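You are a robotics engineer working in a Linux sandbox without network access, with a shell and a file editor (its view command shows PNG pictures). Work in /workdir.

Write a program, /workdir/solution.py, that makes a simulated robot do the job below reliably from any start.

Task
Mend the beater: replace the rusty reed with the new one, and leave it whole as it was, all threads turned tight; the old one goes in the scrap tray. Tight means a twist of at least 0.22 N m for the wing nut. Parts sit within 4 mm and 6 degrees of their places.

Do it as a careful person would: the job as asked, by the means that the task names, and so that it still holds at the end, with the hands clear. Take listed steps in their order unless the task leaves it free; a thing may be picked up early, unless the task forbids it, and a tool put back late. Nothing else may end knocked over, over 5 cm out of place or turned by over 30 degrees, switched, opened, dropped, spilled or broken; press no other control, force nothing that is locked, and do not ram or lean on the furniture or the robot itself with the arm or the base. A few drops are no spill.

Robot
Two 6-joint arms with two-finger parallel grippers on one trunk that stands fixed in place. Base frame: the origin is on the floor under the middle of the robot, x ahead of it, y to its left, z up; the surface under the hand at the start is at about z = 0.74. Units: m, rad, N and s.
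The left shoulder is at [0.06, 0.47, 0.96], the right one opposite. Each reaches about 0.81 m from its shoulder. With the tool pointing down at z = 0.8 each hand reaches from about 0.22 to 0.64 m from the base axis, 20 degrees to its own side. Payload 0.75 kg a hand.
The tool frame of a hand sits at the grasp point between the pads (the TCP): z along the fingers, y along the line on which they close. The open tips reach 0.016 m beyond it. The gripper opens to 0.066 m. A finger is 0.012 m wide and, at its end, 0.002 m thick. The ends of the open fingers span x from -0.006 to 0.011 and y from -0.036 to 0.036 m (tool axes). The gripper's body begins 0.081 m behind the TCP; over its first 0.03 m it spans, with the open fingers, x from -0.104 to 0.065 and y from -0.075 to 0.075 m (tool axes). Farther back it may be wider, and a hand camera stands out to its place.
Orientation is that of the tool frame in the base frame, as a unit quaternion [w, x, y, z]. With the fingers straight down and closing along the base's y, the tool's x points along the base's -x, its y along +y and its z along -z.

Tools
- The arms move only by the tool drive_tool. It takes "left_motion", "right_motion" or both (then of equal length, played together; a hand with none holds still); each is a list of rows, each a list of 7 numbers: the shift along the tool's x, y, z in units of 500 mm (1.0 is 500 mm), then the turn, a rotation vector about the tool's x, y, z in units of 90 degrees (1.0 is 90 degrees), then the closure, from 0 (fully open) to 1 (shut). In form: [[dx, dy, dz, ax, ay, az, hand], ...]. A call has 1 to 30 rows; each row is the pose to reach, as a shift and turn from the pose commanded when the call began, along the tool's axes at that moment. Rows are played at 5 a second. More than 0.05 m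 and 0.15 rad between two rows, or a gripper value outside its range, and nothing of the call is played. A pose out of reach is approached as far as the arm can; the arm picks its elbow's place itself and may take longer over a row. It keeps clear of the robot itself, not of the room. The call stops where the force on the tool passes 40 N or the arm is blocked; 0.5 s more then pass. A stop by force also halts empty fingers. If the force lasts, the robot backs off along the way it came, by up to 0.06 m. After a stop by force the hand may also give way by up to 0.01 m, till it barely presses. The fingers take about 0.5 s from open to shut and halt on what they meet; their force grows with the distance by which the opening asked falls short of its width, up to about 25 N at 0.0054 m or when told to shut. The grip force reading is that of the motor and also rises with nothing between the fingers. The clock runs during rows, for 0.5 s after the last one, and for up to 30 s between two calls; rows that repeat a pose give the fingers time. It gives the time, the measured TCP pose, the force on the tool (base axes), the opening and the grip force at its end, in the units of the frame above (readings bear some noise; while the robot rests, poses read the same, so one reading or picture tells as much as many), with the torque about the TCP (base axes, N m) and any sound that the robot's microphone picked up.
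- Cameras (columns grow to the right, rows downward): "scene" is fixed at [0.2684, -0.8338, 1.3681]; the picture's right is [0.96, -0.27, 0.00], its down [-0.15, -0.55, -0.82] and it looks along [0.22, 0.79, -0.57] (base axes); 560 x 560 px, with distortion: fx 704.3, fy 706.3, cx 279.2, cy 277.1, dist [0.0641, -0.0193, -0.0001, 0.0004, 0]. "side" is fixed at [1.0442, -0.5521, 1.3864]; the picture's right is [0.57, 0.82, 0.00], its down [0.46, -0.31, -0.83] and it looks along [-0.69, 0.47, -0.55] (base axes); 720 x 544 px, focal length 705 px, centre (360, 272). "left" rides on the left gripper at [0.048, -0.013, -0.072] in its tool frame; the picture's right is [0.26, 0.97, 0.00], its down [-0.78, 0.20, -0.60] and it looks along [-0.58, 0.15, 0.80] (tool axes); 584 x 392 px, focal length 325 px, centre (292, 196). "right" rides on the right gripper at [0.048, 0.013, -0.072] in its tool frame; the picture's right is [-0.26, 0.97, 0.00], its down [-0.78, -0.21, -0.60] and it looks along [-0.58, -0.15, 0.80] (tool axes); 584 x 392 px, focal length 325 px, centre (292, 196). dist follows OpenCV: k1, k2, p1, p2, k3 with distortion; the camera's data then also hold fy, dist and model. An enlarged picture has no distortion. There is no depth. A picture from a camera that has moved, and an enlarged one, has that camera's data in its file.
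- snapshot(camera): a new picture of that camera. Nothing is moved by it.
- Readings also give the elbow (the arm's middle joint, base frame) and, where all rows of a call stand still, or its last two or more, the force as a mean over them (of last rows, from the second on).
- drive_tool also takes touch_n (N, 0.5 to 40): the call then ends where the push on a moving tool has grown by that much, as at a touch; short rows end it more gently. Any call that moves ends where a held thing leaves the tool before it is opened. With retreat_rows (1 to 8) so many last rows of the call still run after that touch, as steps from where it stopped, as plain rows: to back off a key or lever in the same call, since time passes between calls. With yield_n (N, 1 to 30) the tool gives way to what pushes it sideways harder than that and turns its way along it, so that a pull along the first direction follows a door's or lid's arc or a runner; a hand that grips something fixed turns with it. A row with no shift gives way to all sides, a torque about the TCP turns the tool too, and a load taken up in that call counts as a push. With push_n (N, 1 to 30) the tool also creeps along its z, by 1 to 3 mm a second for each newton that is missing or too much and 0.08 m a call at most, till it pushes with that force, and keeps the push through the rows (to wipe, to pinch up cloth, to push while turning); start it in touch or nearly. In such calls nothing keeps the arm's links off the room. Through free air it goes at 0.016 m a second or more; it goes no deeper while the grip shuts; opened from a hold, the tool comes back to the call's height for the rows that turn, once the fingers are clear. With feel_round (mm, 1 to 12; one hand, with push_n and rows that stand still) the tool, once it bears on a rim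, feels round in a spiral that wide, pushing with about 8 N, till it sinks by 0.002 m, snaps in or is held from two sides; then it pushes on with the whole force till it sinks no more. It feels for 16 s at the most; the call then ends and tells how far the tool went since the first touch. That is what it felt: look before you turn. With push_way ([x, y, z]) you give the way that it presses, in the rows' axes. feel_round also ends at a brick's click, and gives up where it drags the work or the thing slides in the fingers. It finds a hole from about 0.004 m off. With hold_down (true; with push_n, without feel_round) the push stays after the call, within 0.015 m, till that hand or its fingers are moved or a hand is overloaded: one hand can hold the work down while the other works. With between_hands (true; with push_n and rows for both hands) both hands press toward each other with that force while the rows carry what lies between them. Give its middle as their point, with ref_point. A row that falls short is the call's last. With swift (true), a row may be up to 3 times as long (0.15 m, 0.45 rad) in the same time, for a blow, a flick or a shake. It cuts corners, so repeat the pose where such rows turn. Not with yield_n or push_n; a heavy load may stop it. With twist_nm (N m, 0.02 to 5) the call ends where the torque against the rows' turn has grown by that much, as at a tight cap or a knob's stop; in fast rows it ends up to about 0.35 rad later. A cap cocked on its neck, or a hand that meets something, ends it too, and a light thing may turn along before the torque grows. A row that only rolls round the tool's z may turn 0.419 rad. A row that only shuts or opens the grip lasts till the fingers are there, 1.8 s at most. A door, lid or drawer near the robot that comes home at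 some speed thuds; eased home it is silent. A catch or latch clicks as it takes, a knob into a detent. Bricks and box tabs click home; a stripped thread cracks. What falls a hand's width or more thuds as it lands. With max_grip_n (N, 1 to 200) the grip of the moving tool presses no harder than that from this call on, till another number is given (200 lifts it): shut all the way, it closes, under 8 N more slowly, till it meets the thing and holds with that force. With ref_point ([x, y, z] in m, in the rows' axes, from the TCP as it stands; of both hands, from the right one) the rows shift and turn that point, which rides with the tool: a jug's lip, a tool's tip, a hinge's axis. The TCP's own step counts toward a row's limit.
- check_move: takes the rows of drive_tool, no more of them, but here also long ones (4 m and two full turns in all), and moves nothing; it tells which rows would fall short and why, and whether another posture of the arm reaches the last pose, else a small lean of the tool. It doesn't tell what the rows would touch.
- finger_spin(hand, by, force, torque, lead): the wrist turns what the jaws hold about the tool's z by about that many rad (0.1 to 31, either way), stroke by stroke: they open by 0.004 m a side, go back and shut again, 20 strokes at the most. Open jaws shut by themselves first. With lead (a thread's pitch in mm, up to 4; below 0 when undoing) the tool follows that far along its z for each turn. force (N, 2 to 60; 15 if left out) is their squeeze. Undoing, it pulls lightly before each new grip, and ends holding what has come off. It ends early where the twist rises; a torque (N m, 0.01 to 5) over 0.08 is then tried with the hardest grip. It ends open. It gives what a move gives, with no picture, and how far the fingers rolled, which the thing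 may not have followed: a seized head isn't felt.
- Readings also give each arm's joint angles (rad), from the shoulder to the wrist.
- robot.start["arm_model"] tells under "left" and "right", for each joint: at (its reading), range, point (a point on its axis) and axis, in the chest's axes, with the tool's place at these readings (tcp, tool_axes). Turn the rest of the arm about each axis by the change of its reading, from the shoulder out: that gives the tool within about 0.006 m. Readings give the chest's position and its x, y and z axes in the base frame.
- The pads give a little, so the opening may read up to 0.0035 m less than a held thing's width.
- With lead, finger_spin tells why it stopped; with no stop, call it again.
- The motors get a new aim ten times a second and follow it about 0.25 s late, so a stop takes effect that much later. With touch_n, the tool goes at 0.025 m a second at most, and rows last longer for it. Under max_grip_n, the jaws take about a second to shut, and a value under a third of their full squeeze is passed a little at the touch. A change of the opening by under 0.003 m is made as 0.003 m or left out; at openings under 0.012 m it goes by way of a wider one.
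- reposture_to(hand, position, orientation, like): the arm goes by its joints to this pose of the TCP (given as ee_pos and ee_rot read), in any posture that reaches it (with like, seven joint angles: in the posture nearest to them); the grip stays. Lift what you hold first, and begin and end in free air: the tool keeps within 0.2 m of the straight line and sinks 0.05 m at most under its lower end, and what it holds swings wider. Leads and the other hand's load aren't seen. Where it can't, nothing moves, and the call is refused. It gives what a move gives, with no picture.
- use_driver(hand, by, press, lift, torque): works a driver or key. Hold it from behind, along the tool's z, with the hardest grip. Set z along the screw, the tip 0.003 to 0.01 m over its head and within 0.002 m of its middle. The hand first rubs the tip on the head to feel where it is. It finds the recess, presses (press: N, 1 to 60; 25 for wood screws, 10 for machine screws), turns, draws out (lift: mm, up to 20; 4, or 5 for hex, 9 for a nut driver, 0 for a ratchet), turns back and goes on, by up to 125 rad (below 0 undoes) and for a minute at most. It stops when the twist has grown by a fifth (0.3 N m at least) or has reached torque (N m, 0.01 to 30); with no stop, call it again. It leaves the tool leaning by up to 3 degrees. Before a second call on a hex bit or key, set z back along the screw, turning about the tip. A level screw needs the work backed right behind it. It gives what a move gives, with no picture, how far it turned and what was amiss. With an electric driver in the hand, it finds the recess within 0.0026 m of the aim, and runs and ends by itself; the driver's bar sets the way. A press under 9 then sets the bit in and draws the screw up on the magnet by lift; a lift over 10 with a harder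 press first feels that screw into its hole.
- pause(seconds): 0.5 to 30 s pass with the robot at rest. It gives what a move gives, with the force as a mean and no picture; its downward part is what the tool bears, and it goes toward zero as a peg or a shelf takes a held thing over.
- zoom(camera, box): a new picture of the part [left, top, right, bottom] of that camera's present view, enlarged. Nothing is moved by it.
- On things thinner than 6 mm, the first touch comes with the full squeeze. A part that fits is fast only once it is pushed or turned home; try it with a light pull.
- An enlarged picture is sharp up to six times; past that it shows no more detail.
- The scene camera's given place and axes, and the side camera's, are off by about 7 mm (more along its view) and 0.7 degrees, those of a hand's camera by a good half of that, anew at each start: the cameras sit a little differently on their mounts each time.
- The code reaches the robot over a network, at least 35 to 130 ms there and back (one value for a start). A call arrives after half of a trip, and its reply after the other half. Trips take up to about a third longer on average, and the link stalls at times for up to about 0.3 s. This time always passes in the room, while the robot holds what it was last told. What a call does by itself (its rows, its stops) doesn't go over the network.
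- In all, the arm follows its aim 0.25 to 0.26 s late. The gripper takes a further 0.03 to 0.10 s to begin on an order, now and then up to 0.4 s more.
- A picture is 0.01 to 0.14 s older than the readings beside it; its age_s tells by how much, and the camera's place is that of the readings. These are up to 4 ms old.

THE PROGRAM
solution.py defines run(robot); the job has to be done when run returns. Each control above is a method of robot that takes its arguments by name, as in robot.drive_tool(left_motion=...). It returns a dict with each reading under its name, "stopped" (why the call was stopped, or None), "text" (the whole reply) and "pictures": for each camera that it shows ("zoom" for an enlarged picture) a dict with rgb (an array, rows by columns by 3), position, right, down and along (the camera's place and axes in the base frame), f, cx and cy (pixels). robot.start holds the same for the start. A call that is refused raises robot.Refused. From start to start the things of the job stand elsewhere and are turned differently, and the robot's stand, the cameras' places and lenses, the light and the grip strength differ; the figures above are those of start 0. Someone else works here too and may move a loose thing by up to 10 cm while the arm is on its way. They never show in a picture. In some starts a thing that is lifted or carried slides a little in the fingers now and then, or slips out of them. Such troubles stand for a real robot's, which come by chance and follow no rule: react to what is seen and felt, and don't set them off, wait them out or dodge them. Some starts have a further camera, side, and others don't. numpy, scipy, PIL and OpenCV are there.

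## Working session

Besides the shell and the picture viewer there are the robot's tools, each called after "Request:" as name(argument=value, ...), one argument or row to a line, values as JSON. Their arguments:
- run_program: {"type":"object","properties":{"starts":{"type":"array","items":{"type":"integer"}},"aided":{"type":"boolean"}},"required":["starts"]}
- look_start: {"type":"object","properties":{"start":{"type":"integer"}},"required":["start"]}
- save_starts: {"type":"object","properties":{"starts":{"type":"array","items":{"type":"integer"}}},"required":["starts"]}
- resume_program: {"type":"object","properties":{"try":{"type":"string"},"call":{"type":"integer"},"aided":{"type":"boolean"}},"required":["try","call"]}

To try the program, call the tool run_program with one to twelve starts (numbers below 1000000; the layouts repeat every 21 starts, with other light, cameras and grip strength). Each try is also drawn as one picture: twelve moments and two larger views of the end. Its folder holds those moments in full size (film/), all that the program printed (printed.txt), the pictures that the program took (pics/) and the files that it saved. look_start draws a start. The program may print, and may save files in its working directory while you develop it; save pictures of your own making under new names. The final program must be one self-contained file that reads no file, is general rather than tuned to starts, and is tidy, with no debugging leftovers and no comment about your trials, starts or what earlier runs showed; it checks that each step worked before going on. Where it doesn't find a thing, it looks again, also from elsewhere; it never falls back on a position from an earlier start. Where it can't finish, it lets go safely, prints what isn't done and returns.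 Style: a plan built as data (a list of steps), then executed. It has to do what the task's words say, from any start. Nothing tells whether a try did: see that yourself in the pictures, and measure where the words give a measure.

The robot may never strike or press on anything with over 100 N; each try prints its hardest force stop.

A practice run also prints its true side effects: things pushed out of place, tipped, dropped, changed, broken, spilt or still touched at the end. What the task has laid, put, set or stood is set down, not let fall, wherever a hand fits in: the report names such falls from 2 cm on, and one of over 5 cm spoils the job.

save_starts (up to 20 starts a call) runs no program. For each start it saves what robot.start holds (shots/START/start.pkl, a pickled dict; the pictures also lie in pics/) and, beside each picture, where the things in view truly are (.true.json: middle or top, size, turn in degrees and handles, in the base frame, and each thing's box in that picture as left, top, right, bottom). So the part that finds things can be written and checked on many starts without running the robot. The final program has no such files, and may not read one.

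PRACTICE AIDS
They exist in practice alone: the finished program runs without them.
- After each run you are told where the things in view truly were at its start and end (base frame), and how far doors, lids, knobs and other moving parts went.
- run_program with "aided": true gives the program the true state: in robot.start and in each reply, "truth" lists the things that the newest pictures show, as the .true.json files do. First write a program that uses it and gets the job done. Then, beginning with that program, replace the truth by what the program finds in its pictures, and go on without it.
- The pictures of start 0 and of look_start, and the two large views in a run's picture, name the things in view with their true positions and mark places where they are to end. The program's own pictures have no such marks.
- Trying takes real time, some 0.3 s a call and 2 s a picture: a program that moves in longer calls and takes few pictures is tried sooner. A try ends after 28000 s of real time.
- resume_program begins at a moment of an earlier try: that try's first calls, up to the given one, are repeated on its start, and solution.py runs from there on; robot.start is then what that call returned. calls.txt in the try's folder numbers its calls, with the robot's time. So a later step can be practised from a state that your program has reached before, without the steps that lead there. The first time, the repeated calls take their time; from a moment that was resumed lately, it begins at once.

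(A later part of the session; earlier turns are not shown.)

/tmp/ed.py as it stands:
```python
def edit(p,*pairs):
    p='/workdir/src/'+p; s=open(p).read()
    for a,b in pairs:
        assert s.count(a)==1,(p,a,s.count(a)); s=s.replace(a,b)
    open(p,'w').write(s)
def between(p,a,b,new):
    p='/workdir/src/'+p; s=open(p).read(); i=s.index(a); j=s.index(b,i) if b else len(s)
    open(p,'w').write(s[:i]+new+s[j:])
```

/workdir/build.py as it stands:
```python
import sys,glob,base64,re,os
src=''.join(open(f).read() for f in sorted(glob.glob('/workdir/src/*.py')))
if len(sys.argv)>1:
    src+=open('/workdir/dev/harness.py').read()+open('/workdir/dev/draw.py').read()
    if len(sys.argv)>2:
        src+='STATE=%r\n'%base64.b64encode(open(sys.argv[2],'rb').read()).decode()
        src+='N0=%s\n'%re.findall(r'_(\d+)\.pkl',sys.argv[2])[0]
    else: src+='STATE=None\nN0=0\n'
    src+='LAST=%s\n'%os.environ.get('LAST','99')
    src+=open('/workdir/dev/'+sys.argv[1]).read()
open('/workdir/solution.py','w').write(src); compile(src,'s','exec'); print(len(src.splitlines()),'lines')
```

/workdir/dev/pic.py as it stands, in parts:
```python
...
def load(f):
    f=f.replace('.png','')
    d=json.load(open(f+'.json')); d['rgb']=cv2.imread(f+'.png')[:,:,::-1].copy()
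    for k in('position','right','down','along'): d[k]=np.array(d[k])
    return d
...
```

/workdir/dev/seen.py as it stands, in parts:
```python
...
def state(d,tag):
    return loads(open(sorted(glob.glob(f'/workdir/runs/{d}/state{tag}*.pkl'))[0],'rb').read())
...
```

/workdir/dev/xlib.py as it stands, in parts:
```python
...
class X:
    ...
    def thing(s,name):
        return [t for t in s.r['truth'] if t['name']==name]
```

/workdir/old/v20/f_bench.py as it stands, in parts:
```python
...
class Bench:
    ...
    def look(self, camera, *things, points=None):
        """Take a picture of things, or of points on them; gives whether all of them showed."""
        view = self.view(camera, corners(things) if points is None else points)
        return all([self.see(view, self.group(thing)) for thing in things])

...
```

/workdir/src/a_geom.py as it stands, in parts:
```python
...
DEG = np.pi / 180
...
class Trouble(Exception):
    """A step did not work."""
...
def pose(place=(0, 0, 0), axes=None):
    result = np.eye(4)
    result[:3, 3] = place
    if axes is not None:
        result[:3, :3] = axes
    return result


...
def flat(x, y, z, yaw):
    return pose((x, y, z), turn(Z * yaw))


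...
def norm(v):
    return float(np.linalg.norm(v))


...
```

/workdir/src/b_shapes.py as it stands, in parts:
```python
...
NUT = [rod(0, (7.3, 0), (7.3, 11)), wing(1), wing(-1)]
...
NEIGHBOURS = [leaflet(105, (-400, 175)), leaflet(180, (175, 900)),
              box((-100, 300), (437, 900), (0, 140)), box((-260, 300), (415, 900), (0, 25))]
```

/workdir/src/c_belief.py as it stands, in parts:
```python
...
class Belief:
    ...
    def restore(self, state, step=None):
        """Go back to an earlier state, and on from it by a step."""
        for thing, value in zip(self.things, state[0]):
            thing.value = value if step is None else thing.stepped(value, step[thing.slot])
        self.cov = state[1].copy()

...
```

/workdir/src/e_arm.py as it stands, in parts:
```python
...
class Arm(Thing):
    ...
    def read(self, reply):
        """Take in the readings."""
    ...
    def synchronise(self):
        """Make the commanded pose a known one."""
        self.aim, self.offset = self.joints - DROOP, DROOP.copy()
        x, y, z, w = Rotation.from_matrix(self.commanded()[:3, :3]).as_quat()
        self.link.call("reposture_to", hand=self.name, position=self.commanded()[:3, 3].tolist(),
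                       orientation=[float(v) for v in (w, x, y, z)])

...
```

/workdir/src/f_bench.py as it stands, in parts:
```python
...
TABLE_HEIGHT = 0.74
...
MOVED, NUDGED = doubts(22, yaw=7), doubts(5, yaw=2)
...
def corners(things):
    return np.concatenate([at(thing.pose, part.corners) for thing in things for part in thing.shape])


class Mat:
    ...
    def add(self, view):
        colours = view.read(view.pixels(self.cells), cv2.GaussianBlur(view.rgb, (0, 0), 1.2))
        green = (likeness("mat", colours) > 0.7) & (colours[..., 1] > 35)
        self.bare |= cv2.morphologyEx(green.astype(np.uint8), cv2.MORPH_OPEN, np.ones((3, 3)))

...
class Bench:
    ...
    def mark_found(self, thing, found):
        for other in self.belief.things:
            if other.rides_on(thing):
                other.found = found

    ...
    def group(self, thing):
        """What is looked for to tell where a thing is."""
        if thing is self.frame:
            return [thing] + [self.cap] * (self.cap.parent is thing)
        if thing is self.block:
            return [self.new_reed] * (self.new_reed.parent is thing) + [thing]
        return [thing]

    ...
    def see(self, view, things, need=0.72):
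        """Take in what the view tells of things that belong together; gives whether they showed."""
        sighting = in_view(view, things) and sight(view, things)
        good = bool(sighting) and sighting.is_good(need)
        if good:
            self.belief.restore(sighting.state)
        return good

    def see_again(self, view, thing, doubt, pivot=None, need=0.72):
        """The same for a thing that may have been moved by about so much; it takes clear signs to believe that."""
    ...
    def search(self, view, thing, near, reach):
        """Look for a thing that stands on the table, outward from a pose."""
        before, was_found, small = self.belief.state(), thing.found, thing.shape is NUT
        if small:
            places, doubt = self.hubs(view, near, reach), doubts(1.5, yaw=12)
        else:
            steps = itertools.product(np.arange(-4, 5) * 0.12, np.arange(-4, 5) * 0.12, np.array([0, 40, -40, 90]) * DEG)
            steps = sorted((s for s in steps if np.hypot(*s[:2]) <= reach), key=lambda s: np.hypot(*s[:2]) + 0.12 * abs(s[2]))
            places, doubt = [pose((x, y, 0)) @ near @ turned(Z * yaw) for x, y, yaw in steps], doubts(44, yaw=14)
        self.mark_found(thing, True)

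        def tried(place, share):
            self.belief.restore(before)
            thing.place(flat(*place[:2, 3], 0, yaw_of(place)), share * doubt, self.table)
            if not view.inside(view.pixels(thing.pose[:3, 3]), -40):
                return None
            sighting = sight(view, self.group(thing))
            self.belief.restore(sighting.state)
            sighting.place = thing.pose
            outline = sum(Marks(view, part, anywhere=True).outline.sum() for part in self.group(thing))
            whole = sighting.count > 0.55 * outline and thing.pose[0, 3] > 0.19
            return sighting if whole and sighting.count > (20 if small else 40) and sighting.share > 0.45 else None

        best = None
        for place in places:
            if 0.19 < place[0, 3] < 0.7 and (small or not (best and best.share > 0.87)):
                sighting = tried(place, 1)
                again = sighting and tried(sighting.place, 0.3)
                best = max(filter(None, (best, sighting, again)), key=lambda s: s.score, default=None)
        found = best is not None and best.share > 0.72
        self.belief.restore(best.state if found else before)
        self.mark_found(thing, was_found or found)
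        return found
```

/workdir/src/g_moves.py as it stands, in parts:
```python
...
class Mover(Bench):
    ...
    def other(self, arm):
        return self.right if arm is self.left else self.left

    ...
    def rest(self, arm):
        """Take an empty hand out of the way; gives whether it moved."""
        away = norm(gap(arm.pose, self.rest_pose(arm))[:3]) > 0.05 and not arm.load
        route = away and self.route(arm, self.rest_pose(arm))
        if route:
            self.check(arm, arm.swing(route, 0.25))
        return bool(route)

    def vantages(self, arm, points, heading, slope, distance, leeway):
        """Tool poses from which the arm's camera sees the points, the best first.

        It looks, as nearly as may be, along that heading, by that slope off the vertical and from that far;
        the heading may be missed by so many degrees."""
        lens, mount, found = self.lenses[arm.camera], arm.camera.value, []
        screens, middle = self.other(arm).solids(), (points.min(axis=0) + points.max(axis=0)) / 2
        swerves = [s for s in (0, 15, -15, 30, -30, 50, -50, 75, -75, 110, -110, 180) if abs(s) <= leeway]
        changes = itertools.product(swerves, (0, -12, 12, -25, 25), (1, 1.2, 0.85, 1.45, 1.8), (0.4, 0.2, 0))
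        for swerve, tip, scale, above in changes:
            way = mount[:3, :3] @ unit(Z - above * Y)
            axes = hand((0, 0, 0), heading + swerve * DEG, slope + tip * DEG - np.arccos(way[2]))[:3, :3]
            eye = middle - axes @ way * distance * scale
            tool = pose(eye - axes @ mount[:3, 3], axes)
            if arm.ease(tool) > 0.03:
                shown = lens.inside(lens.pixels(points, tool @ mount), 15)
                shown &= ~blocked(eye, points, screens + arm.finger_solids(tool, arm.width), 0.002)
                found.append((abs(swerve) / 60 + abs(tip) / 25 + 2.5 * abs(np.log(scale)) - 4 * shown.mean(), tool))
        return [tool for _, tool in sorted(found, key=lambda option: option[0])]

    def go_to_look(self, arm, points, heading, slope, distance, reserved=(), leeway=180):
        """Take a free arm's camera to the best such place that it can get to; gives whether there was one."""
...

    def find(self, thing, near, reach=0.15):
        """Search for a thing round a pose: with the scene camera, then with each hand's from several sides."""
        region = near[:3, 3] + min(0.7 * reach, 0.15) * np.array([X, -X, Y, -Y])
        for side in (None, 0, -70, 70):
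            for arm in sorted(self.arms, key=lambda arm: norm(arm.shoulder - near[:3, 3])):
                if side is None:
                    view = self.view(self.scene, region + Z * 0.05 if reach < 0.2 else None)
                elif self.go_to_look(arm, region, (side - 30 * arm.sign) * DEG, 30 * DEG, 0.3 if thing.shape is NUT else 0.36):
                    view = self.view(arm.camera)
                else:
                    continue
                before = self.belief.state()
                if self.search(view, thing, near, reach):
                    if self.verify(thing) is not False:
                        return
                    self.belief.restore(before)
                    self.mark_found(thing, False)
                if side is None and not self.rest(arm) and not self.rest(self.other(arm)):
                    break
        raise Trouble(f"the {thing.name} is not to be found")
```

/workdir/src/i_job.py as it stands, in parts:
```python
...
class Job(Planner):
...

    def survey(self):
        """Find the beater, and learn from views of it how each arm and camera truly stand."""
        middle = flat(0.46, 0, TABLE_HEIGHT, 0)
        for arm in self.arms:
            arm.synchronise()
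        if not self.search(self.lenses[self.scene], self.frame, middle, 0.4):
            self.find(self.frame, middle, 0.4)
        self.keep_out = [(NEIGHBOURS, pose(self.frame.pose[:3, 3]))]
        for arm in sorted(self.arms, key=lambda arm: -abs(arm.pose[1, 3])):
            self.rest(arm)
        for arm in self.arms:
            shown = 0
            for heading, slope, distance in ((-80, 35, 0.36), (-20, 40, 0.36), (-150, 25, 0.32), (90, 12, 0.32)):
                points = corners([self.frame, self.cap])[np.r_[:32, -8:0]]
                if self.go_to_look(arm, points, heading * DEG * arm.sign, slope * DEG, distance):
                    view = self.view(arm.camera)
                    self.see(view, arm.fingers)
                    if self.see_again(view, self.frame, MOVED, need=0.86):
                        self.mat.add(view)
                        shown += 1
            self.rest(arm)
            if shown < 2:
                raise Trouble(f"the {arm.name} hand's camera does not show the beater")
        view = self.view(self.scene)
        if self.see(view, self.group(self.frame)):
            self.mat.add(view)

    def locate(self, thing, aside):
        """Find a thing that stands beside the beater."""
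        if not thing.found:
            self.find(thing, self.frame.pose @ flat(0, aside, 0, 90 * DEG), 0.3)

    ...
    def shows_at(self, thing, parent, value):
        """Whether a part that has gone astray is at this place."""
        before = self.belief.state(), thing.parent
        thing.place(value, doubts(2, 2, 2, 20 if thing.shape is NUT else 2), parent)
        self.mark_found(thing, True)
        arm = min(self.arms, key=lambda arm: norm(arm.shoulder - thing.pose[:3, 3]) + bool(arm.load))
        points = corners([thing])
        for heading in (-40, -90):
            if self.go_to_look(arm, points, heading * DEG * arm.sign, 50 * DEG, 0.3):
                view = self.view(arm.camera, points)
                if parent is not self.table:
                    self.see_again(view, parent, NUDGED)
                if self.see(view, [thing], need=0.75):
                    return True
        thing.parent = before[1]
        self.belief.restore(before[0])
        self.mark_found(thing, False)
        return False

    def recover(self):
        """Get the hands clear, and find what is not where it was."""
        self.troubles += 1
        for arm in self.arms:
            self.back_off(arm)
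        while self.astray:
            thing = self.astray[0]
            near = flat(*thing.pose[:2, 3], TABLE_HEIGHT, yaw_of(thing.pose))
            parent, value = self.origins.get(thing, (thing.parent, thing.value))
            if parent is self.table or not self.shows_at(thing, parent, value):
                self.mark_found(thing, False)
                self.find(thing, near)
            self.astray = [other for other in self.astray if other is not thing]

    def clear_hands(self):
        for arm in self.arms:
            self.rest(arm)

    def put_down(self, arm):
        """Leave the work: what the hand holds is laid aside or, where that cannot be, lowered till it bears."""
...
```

View /tmp/a.png

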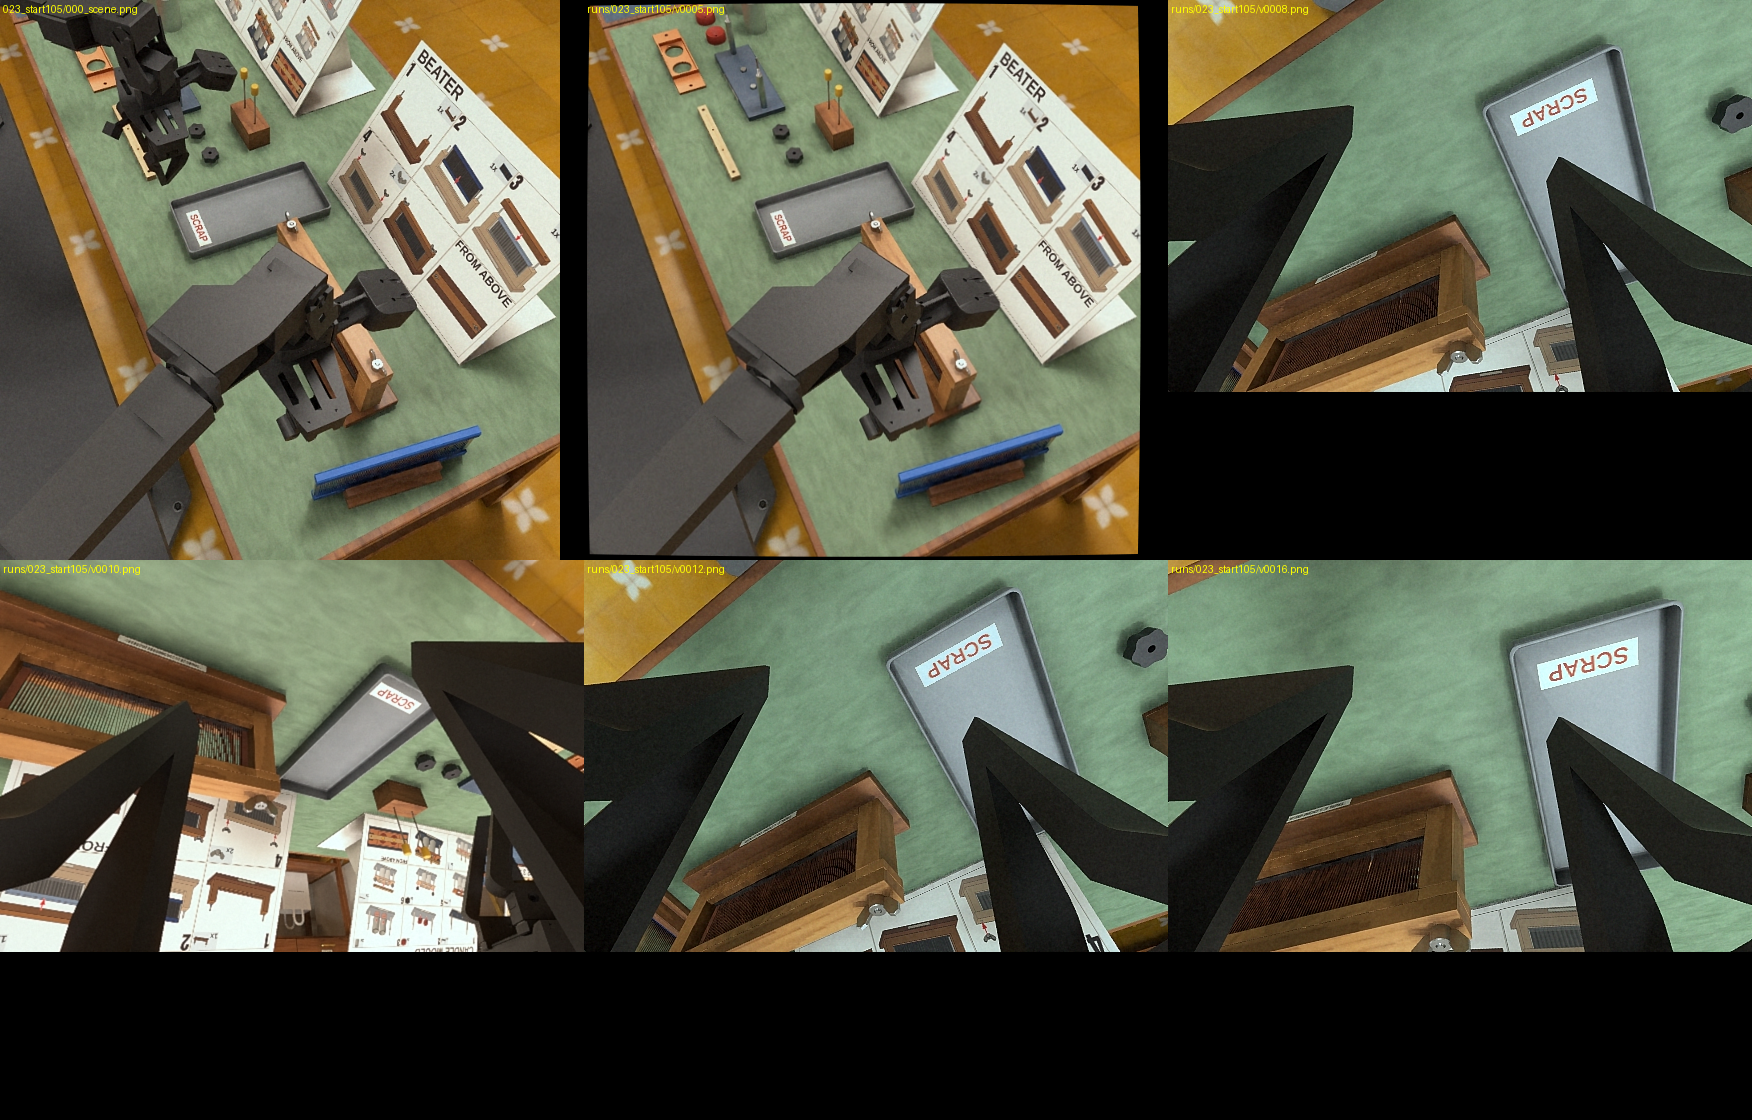

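```bash
cd /workdir && export OMP_NUM_THREADS=1 OPENBLAS_NUM_THREADS=1 && python - <<'E'
exec(open('/tmp/ed.py').read())
between('g_moves.py','    def find(self',None,'''    def views_round(self, place, reach, distance):
        """Views of the table round a place: the scene camera's, then each hand's from several sides."""
        region = place + min(0.7 * reach, 0.15) * np.array([X, -X, Y, -Y])
        self.clear_hands()
        yield self.view(self.scene, region + Z * 0.05 if reach < 0.2 else None)
        for side, arm in itertools.product((0, -70, 70), sorted(self.arms, key=lambda arm: norm(arm.shoulder - place))):
            self.rest(self.other(arm))
            if self.go_to_look(arm, region, (side - 30 * arm.sign) * DEG, 30 * DEG, distance):
                yield self.view(arm.camera)

    def find(self, thing, near, reach=0.15, verify=None):
        """Search for a thing round a pose, view by view, till what is found stands up to a closer look."""
        self.mark_found(thing, False)
        for view in self.views_round(near[:3, 3], reach, 0.3 if thing.shape is NUT else 0.36):
            before = self.belief.state()
            if self.search(view, thing, near, reach):
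                if (verify or self.verify)(thing) is not False:
                    return
                self.belief.restore(before)
                self.mark_found(thing, False)
        raise Trouble(f"the {thing.name} is not to be found")
''')
edit('g_moves.py',('''    def vantages(self''','''    def clear_hands(self):
        for arm in sorted(self.arms, key=lambda arm: -abs(arm.pose[1, 3])):
            self.rest(arm)

    def vantages(self'''))
between('i_job.py','    def survey(self):','    def locate(','''    def survey(self):
        for arm in self.arms:
            arm.synchronise()
        self.find(self.frame, flat(0.46, 0, TABLE_HEIGHT, 0), 0.4, self.calibrate)

    def calibrate(self, frame):
        """Learn from views of the beater how each arm and camera truly stand; gives whether it showed to both."""
        self.keep_out = [(NEIGHBOURS, pose(frame.pose[:3, 3]))]
        for arm in self.arms:
            shown = 0
            self.rest(self.other(arm))
            for heading, slope, distance in ((-80, 35, 0.36), (-20, 40, 0.36), (-150, 25, 0.32), (90, 12, 0.32)):
                points = corners([frame, self.cap])[np.r_[:32, -8:0]]
                if self.go_to_look(arm, points, heading * DEG * arm.sign, slope * DEG, distance):
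                    view = self.view(arm.camera)
                    self.see(view, arm.fingers)
                    if self.see_again(view, frame, MOVED, need=0.86):
                        self.mat.add(view)
                        shown += 1
            self.rest(arm)
            if shown < 2:
                self.keep_out = []
                return False
        view = self.view(self.scene)
        if self.see(view, self.group(frame)):
            self.mat.add(view)
        return True

''')
edit('i_job.py',('''    def clear_hands(self):
        for arm in self.arms:
            self.rest(arm)

''',''),('''                self.mark_found(thing, False)
                self.find(thing, near)''','''                self.find(thing, near)'''))
edit('f_bench.py',('sighting.count > 0.55 * outline','sighting.count > 0.4 * outline'),
('before, was_found, small = self.belief.state(), thing.found, thing.shape is NUT','before, small = self.belief.state(), thing.shape is NUT'),
('self.mark_found(thing, was_found or found)','self.mark_found(thing, found)'))
E
python - <<'E'
import pickle,numpy as np
P=np.array([[pickle.load(open(f'/workdir/shots/{i}/start.pkl','rb'))[s+'_ee_pos'] for s in ('left','right')] for i in range(21)])
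print(P.min(0),P.max(0))
E
python build.py go.py
```

```text
[[ 0.2761  0.0011  1.0155]
 [ 0.2716 -0.2785  1.016 ]] [[ 0.3734  0.1996  1.1394]
 [ 0.3751 -0.0607  1.1454]]
2111 lines
```

Request:
run_program(
  starts=[105],
  aided=true,
)

```text
start 105: the program ran to its end; ended at 1203 s after 494 calls; force stops 1, the hardest at 40 N; side effects: none; picture: runs/025_start105/film.png
truly, at the start (base frame, m): new reed middle [0.488, -0.389, 0.795], turned -9.0 degrees; reed cap middle [0.51, -0.155, 0.863], turned -90.0 degrees; wing nut middle [0.51, -0.026, 0.885], turned -90.0 degrees; wing nut middle [0.51, -0.284, 0.885], turned -90.0 degrees; rusty reed middle [0.51, -0.155, 0.815], turned -90.0 degrees; scrap top [0.507, 0.128, 0.744], turned -93.0 degrees; scrap tray middle [0.507, 0.128, 0.752], turned -93.0 degrees; reed block middle [0.488, -0.389, 0.754], turned -99.0 degrees; loom beater middle [0.51, -0.155, 0.813], turned -90.0 degrees; star knob middle [0.49, 0.28, 0.75], turned -90.0 degrees; wick pin middle [0.591, 0.291, 0.811], turned -90.0 degrees; wick pin middle [0.591, 0.339, 0.811], turned -90.0 degrees; star knob middle [0.49, 0.35, 0.75], turned -90.0 degrees; wick bar middle [0.37, 0.385, 0.746], turned -90.0 degrees; pin block middle [0.59, 0.315, 0.762], turned -90.0 degrees
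truly, at the end (base frame, m): new reed middle [0.52, -0.165, 0.815], turned -91.0 degrees; reed cap middle [0.52, -0.166, 0.863], turned -91.0 degrees; wing nut middle [0.523, -0.038, 0.885], turned -123.0 degrees; wing nut middle [0.518, -0.296, 0.885], turned -62.0 degrees; rusty reed middle [0.506, 0.115, 0.75], turned -3.0 degrees; scrap top [0.507, 0.128, 0.744], turned -93.0 degrees; wick bar middle [0.37, 0.385, 0.746], turned -90.0 degrees; wick pin middle [0.591, 0.339, 0.811], turned -90.0 degrees; wick pin middle [0.591, 0.291, 0.811], turned -90.0 degrees; reed block middle [0.488, -0.389, 0.754], turned -99.0 degrees; star knob middle [0.49, 0.35, 0.75], turned -90.0 degrees; star knob middle [0.49, 0.28, 0.75], turned -90.0 degrees; mould base middle [0.485, 0.525, 0.806], turned -90.0 degrees
DONE
```

```bash
cd /workdir; ls; wc -l src/*; grep -n STOP runs/025_start105/trace.txt; ls runs | tail -20
```

```text
build.py
dev
mont.py
old
pics
runs
shots
solution.py
src
start0
summ.py
    91 src/a_geom.py
   103 src/b_shapes.py
    99 src/c_belief.py
   289 src/d_vision.py
   278 src/e_arm.py
   173 src/f_bench.py
   155 src/g_moves.py
   203 src/h_plans.py
   557 src/i_job.py
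    42 src/z_run.py
  1990 total
42:176 STOP drive_tool stopped in row 1 (left hand): the force on the tool passed its limit at 40 N (the readings 
107:380 STOP drive_tool stopped in row 12 (right hand): the torque grew by the amount asked; the commanded pose is 
108:380 stroke z134.90 j-0.35 T-0.20 w0.0387 STOP
140:468 STOP drive_tool stopped in row 8 (left hand): the torque grew by the amount asked; the commanded pose is n 
141:468 stroke z134.83 j-0.92 T-0.18 w0.0387 STOP
022_start101
022_start102
022_start104
022_start105
022_start108
022_start110
022_start113
022_start115
022_start116
022_start117
022_start118
023_start101
023_start104
023_start105
023_start110
023_start113
023_start116
023_start117
023_start118
025_start105
```

```bash
cd /workdir; cat src/a_geom.py src/b_shapes.py src/c_belief.py
```

```text
import collections
import contextlib
import functools
import itertools

import cv2
import numpy as np
from scipy.linalg import block_diag
from scipy.spatial import ConvexHull
from scipy.spatial.transform import Rotation

MM = 1e-3
DEG = np.pi / 180
X, Y, Z = np.eye(3)


class Trouble(Exception):
    """A step did not work."""


# ---------------------------------------------------------------- poses

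def turn(vector):
    return cv2.Rodrigues(np.array(vector, float))[0]


def turn_of(matrix):
    return Rotation.from_matrix(matrix[:3, :3]).as_rotvec()


def pose(place=(0, 0, 0), axes=None):
    result = np.eye(4)
    result[:3, 3] = place
    if axes is not None:
        result[:3, :3] = axes
    return result


def turned(vector):
    return pose(axes=turn(vector))


def flat(x, y, z, yaw):
    return pose((x, y, z), turn(Z * yaw))


def inv(p):
    return pose(-p[:3, :3].T @ p[:3, 3], p[:3, :3].T)


def at(p, points):
    return np.asarray(points, float) @ p[:3, :3].T + p[:3, 3]


def nudged(p, step):
    """The pose shifted by step[:3] and turned about its own origin by step[3:] (outer axes)."""
    return pose(p[:3, 3] + step[:3], turn(step[3:]) @ p[:3, :3])


def gap(a, b):
    """The step that takes pose a to pose b."""
    return np.r_[b[:3, 3] - a[:3, 3], turn_of(b[:3, :3] @ a[:3, :3].T)]


def raised(p, height):
    return pose(Z * height) @ p


def yaw_of(p):
    return np.arctan2(p[1, 0], p[0, 0])


def tilt_of(p):
    return np.arccos(np.clip(p[2, 2], -1, 1))


def wrapped(angle, period=2 * np.pi):
    return (angle + period / 2) % period - period / 2


def norm(v):
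    return float(np.linalg.norm(v))


def unit(v):
    return v / np.maximum(np.linalg.norm(v, axis=-1, keepdims=True), 1e-12)


def doubts(across=0.0, up=0.0, tilt=0.0, yaw=0.0):
    """Standard deviations of a pose, from mm and degrees."""
    return np.array([across * MM, across * MM, up * MM, tilt * DEG, tilt * DEG, yaw * DEG])


# ---------------------------------------------------------------- shapes

class Part:
    """A convex piece: its planes, dots along its edges and, if it has a colour to be known by, those edges."""

    def __init__(self, corners, colour=None, rounding=0.0):
        self.corners = np.asarray(corners, float) * MM
        self.colour, self.rounding = colour, rounding * MM
        hull = ConvexHull(self.corners)
        self.planes = np.unique(hull.equations.round(6), axis=0)
        edges = []
        for i, others in enumerate(hull.neighbors):
            for j in others:
                n1, n2 = hull.equations[i, :3], hull.equations[j, :3]
                if i < j and n1 @ n2 < 0.999:
                    a, b = set(hull.simplices[i]) & set(hull.simplices[j])
                    edges.append([self.corners[a], self.corners[b], n1, n2])
        self.edges = np.reshape(edges if colour else [], (-1, 4, 3))
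        dots = np.concatenate([np.linspace(a, b, min(int(norm(b - a) / 0.018), 20) + 2) for a, b, _, _ in edges])
        self.dots = dots[np.unique((dots / 0.004).round(), axis=0, return_index=True)[1]]


class Solids:
    """Shapes at their poses, gathered to measure the room round them."""

    def __init__(self, solids):
        parts = [(part, where, back) for shape, where in solids for back in [inv(where)] for part in shape]
        self.planes = np.concatenate([part.planes @ back for part, _, back in parts])
        self.firsts = np.cumsum([0] + [len(part.planes) for part, _, _ in parts[:-1]])
        self.dots = np.concatenate([at(where, part.dots) for part, where, _ in parts])
        self.low, self.high = self.dots.min(axis=0) - 0.04, self.dots.max(axis=0) + 0.04

    def distance(self, points):
        heights = self.planes[:, :3] @ points.T + self.planes[:, 3:]
        return np.maximum.reduceat(heights, self.firsts).min(initial=0.04)

    def room(self, other):
        """At least so far apart are the two; below zero they overlap."""
        return min(a.distance(b.dots[np.all((b.dots > a.low) & (b.dots < a.high), axis=1)])
                   for a, b in ((self, other), (other, self)))


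def box(xs, ys, zs, colour=None, rounding=0.0):
    """A box from its spans in mm; a single number stands for plus and minus that much."""
    spans = [(-s, s) if np.isscalar(s) else s for s in (xs, ys, zs)]
    return Part(list(itertools.product(*spans)), colour, rounding)


def rod(y, *rings):
    """A round piece of metal, from the radius and the height of each of its rings."""
    angles = np.linspace(0, 2 * np.pi, 20, endpoint=False)
    return Part([(radius * np.cos(a), y + radius * np.sin(a), z) for a in angles for radius, z in rings], "metal")


def bar(low, high, colour):
    """One of a reed's two long bars, with its chamfers."""
    outline = [(6, low + 2), (6, high - 2), (4, high), (4, low)]
    return Part([(s * x, y, z) for x, z in outline for s in (-1, 1) for y in (-114, 114)], colour)


def reed_shape(colour):
    return [bar(0, 14, colour), bar(76, 90, colour), box(2, 112, (14, 76))]


def wing(side):
    outline = [(6, 3), (11.7, 3), (20, 11.5), (20, 18.1), (17.3, 20.9), (12.1, 20.9), (6, 11.7)]
    return Part([(x, side * y, z) for y, z in outline for x in (-1.9, 1.9)], "metal", 0.4)


def leaflet(foot, ys):
    return Part([(foot + x, y, z) for x, z in ((0, 0), (195, 275), (350, 275), (350, 0)) for y in ys])


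def finger(side):
    """A finger in the tool's frame, with the hand shut."""
    def blade(*sections):
        return [(x, side * y, z) for xs, ys, z in sections for x in xs for y in ys]
    tip, middle = ((-1.4, 8.6), (-0.4, 1.1), 15.4), ((-15.2, 16.4), (3.2, 18.9), -25)
    return [Part(blade(tip, middle), "dark"), Part(blade(middle, ((-24, 26), (3, 27), -42), ((-24, 26), (3, 27), -70)))]


# The things of the job have their origin under their middle, y along their length and z up.
FRAME = [box(45, 150.2, (0, 16.3), "wood", 1.8),
         box(17, 116, (16, 42.5), "wood", 0.6),
         box(17, (116, 142), (16, 111), "wood", 0.8),
         box(17, (-142, -116), (16, 111), "wood", 0.8),
         *(rod(y, (3, 111), (3, 145.3), (2.1, 147)) for y in (129, -129))]
CAP = [box(17, 146, (0, 24), "wood", 0.5)]
NUT = [rod(0, (7.3, 0), (7.3, 11)), wing(1), wing(-1)]
BLOCK = [box(28, 70, (0, 10), "wood", 1), box(18.5, 70, (10, 28), "wood", 0.6)]
TRAY = [box(62.5, 135, (0, 25), "grey", 1)]

PALM = [box(25, 76, (-100, -72)), box(45, 38, (-215, -81)), box((-105, 66), 26, (-150, -81)),
        box((30, 68), 34, (-100, -62))]
LINKS = {1: [box((-35, 85), 45, (0, 335))], 2: [box(35, 40, (-30, 325))]}

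# Room that the arms leave alone, from the table's top: the table and the robot's own stand, and,
# from where the beater is found, the leaflets that lean back behind it and the other work beyond the tray.
FURNITURE = [box((100, 1200), 1000, (-100, 0)), box((-250, 175), 620, (0, 97)), box((-250, -70), 70, (0, 800))]
NEIGHBOURS = [leaflet(105, (-400, 175)), leaflet(180, (175, 900)),
              box((-100, 300), (437, 900), (0, 140)), box((-260, 300), (415, 900), (0, 25))]


# ---------------------------------------------------------------- what is known, and how well

class Belief:
    """One Gaussian over the errors of all poses: arms, cameras and things."""

    def __init__(self):
        self.things, self.cov = [], np.zeros((0, 0))

    def add(self, thing, doubt):
        thing.slot = slice(len(self.cov), len(self.cov) + len(doubt))
        self.cov = block_diag(self.cov, np.diag(np.square(doubt)))
        self.things.append(thing)

    def state(self):
        return [thing.value for thing in self.things], self.cov.copy()

    def restore(self, state, step=None):
        """Go back to an earlier state, and on from it by a step."""
        for thing, value in zip(self.things, state[0]):
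            thing.value = value if step is None else thing.stepped(value, step[thing.slot])
        self.cov = state[1].copy()

    def measure(self, rates, change, doubt):
        """Take in that what changes with the errors at these rates has to change by so much."""
        gain = self.cov @ rates.T @ np.linalg.inv(rates @ self.cov @ rates.T + np.diag(np.square(doubt) + 1e-14))
        self.restore((self.state()[0], self.cov - gain @ rates @ self.cov), gain @ change)


class Thing:
    """A shape at an uncertain pose (its value) on the parent that carries it."""

    def __init__(self, belief, name, shape=(), parent=None, value=np.eye(4), doubt=np.zeros(6)):
        self.belief, self.name, self.shape, self.parent, self.value = belief, name, shape, parent, value
        self.found = True
        belief.add(self, doubt)

    stepped = staticmethod(nudged)

    @property
    def pose(self):
        return self.parent.pose @ self.value if self.parent else self.value

    def own_rates(self):
        axes = self.parent.pose[:3, :3] if self.parent else np.eye(3)
        return np.block([[axes, np.cross(self.pose[:3, 3], axes.T).T], [0 * axes, axes]])

    def rates(self):
        """How it shifts (taken at the base's origin) and turns with each error."""
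        rates = self.parent.rates() if self.parent else np.zeros((6, len(self.belief.cov)))
        rates[:, self.slot] = self.own_rates()
        return rates

    def rates_from(self, other):
        """The same as seen from another thing, with the shift taken at its own origin."""
        rates = self.rates() - other.rates()
        rates[:3] -= np.cross(self.pose[:3, 3], rates[3:].T).T
        return rates

    def spread_from(self, other):
        rates = self.rates_from(other)
        return np.sqrt(np.abs(np.diag(rates @ self.belief.cov @ rates.T)))

    def hang_on(self, parent):
        """From now on it rides with this parent."""
        rates, value = self.rates(), inv(parent.pose) @ self.pose
        self.parent, self.value = parent, value
        change = np.eye(len(self.belief.cov))
        change[self.slot] = np.linalg.solve(self.own_rates(), rates - parent.rates())
        self.belief.cov = change @ self.belief.cov @ change.T

    def loosen(self, doubt, pivot=None):
        """It may have shifted and turned by so much, about its origin or a point of its parent."""
        root = np.diag(doubt)
        if pivot is not None:
            root[:3] += np.cross(root[3:].T, self.value[:3, 3] - pivot).T
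        self.belief.cov[self.slot, self.slot] += root @ root.T

    def loosen_along_z(self, doubt):
        shift = np.r_[self.value[:3, 2] * doubt, 0, 0, 0]
        self.belief.cov[self.slot, self.slot] += np.outer(shift, shift)

    def place(self, value, doubt, parent=None):
        """Forget where it was: it is now at this pose on its parent."""
        self.parent, self.value = parent or self.parent, value
        self.belief.cov[self.slot] = self.belief.cov[:, self.slot] = 0
        self.loosen(doubt)

    def pin(self, value, doubt):
        """Take it as measured that it is at this pose on its parent; inf leaves a direction open."""
        known = np.isfinite(doubt)
        self.belief.measure(np.eye(len(self.belief.cov))[self.slot][known], gap(self.value, value)[known], doubt[known])

    def solids(self):
        return [(self.shape, self.pose)] if self.shape and self.found else []

    def rides_on(self, other):
        return self is other or bool(self.parent and self.parent.rides_on(other))
```

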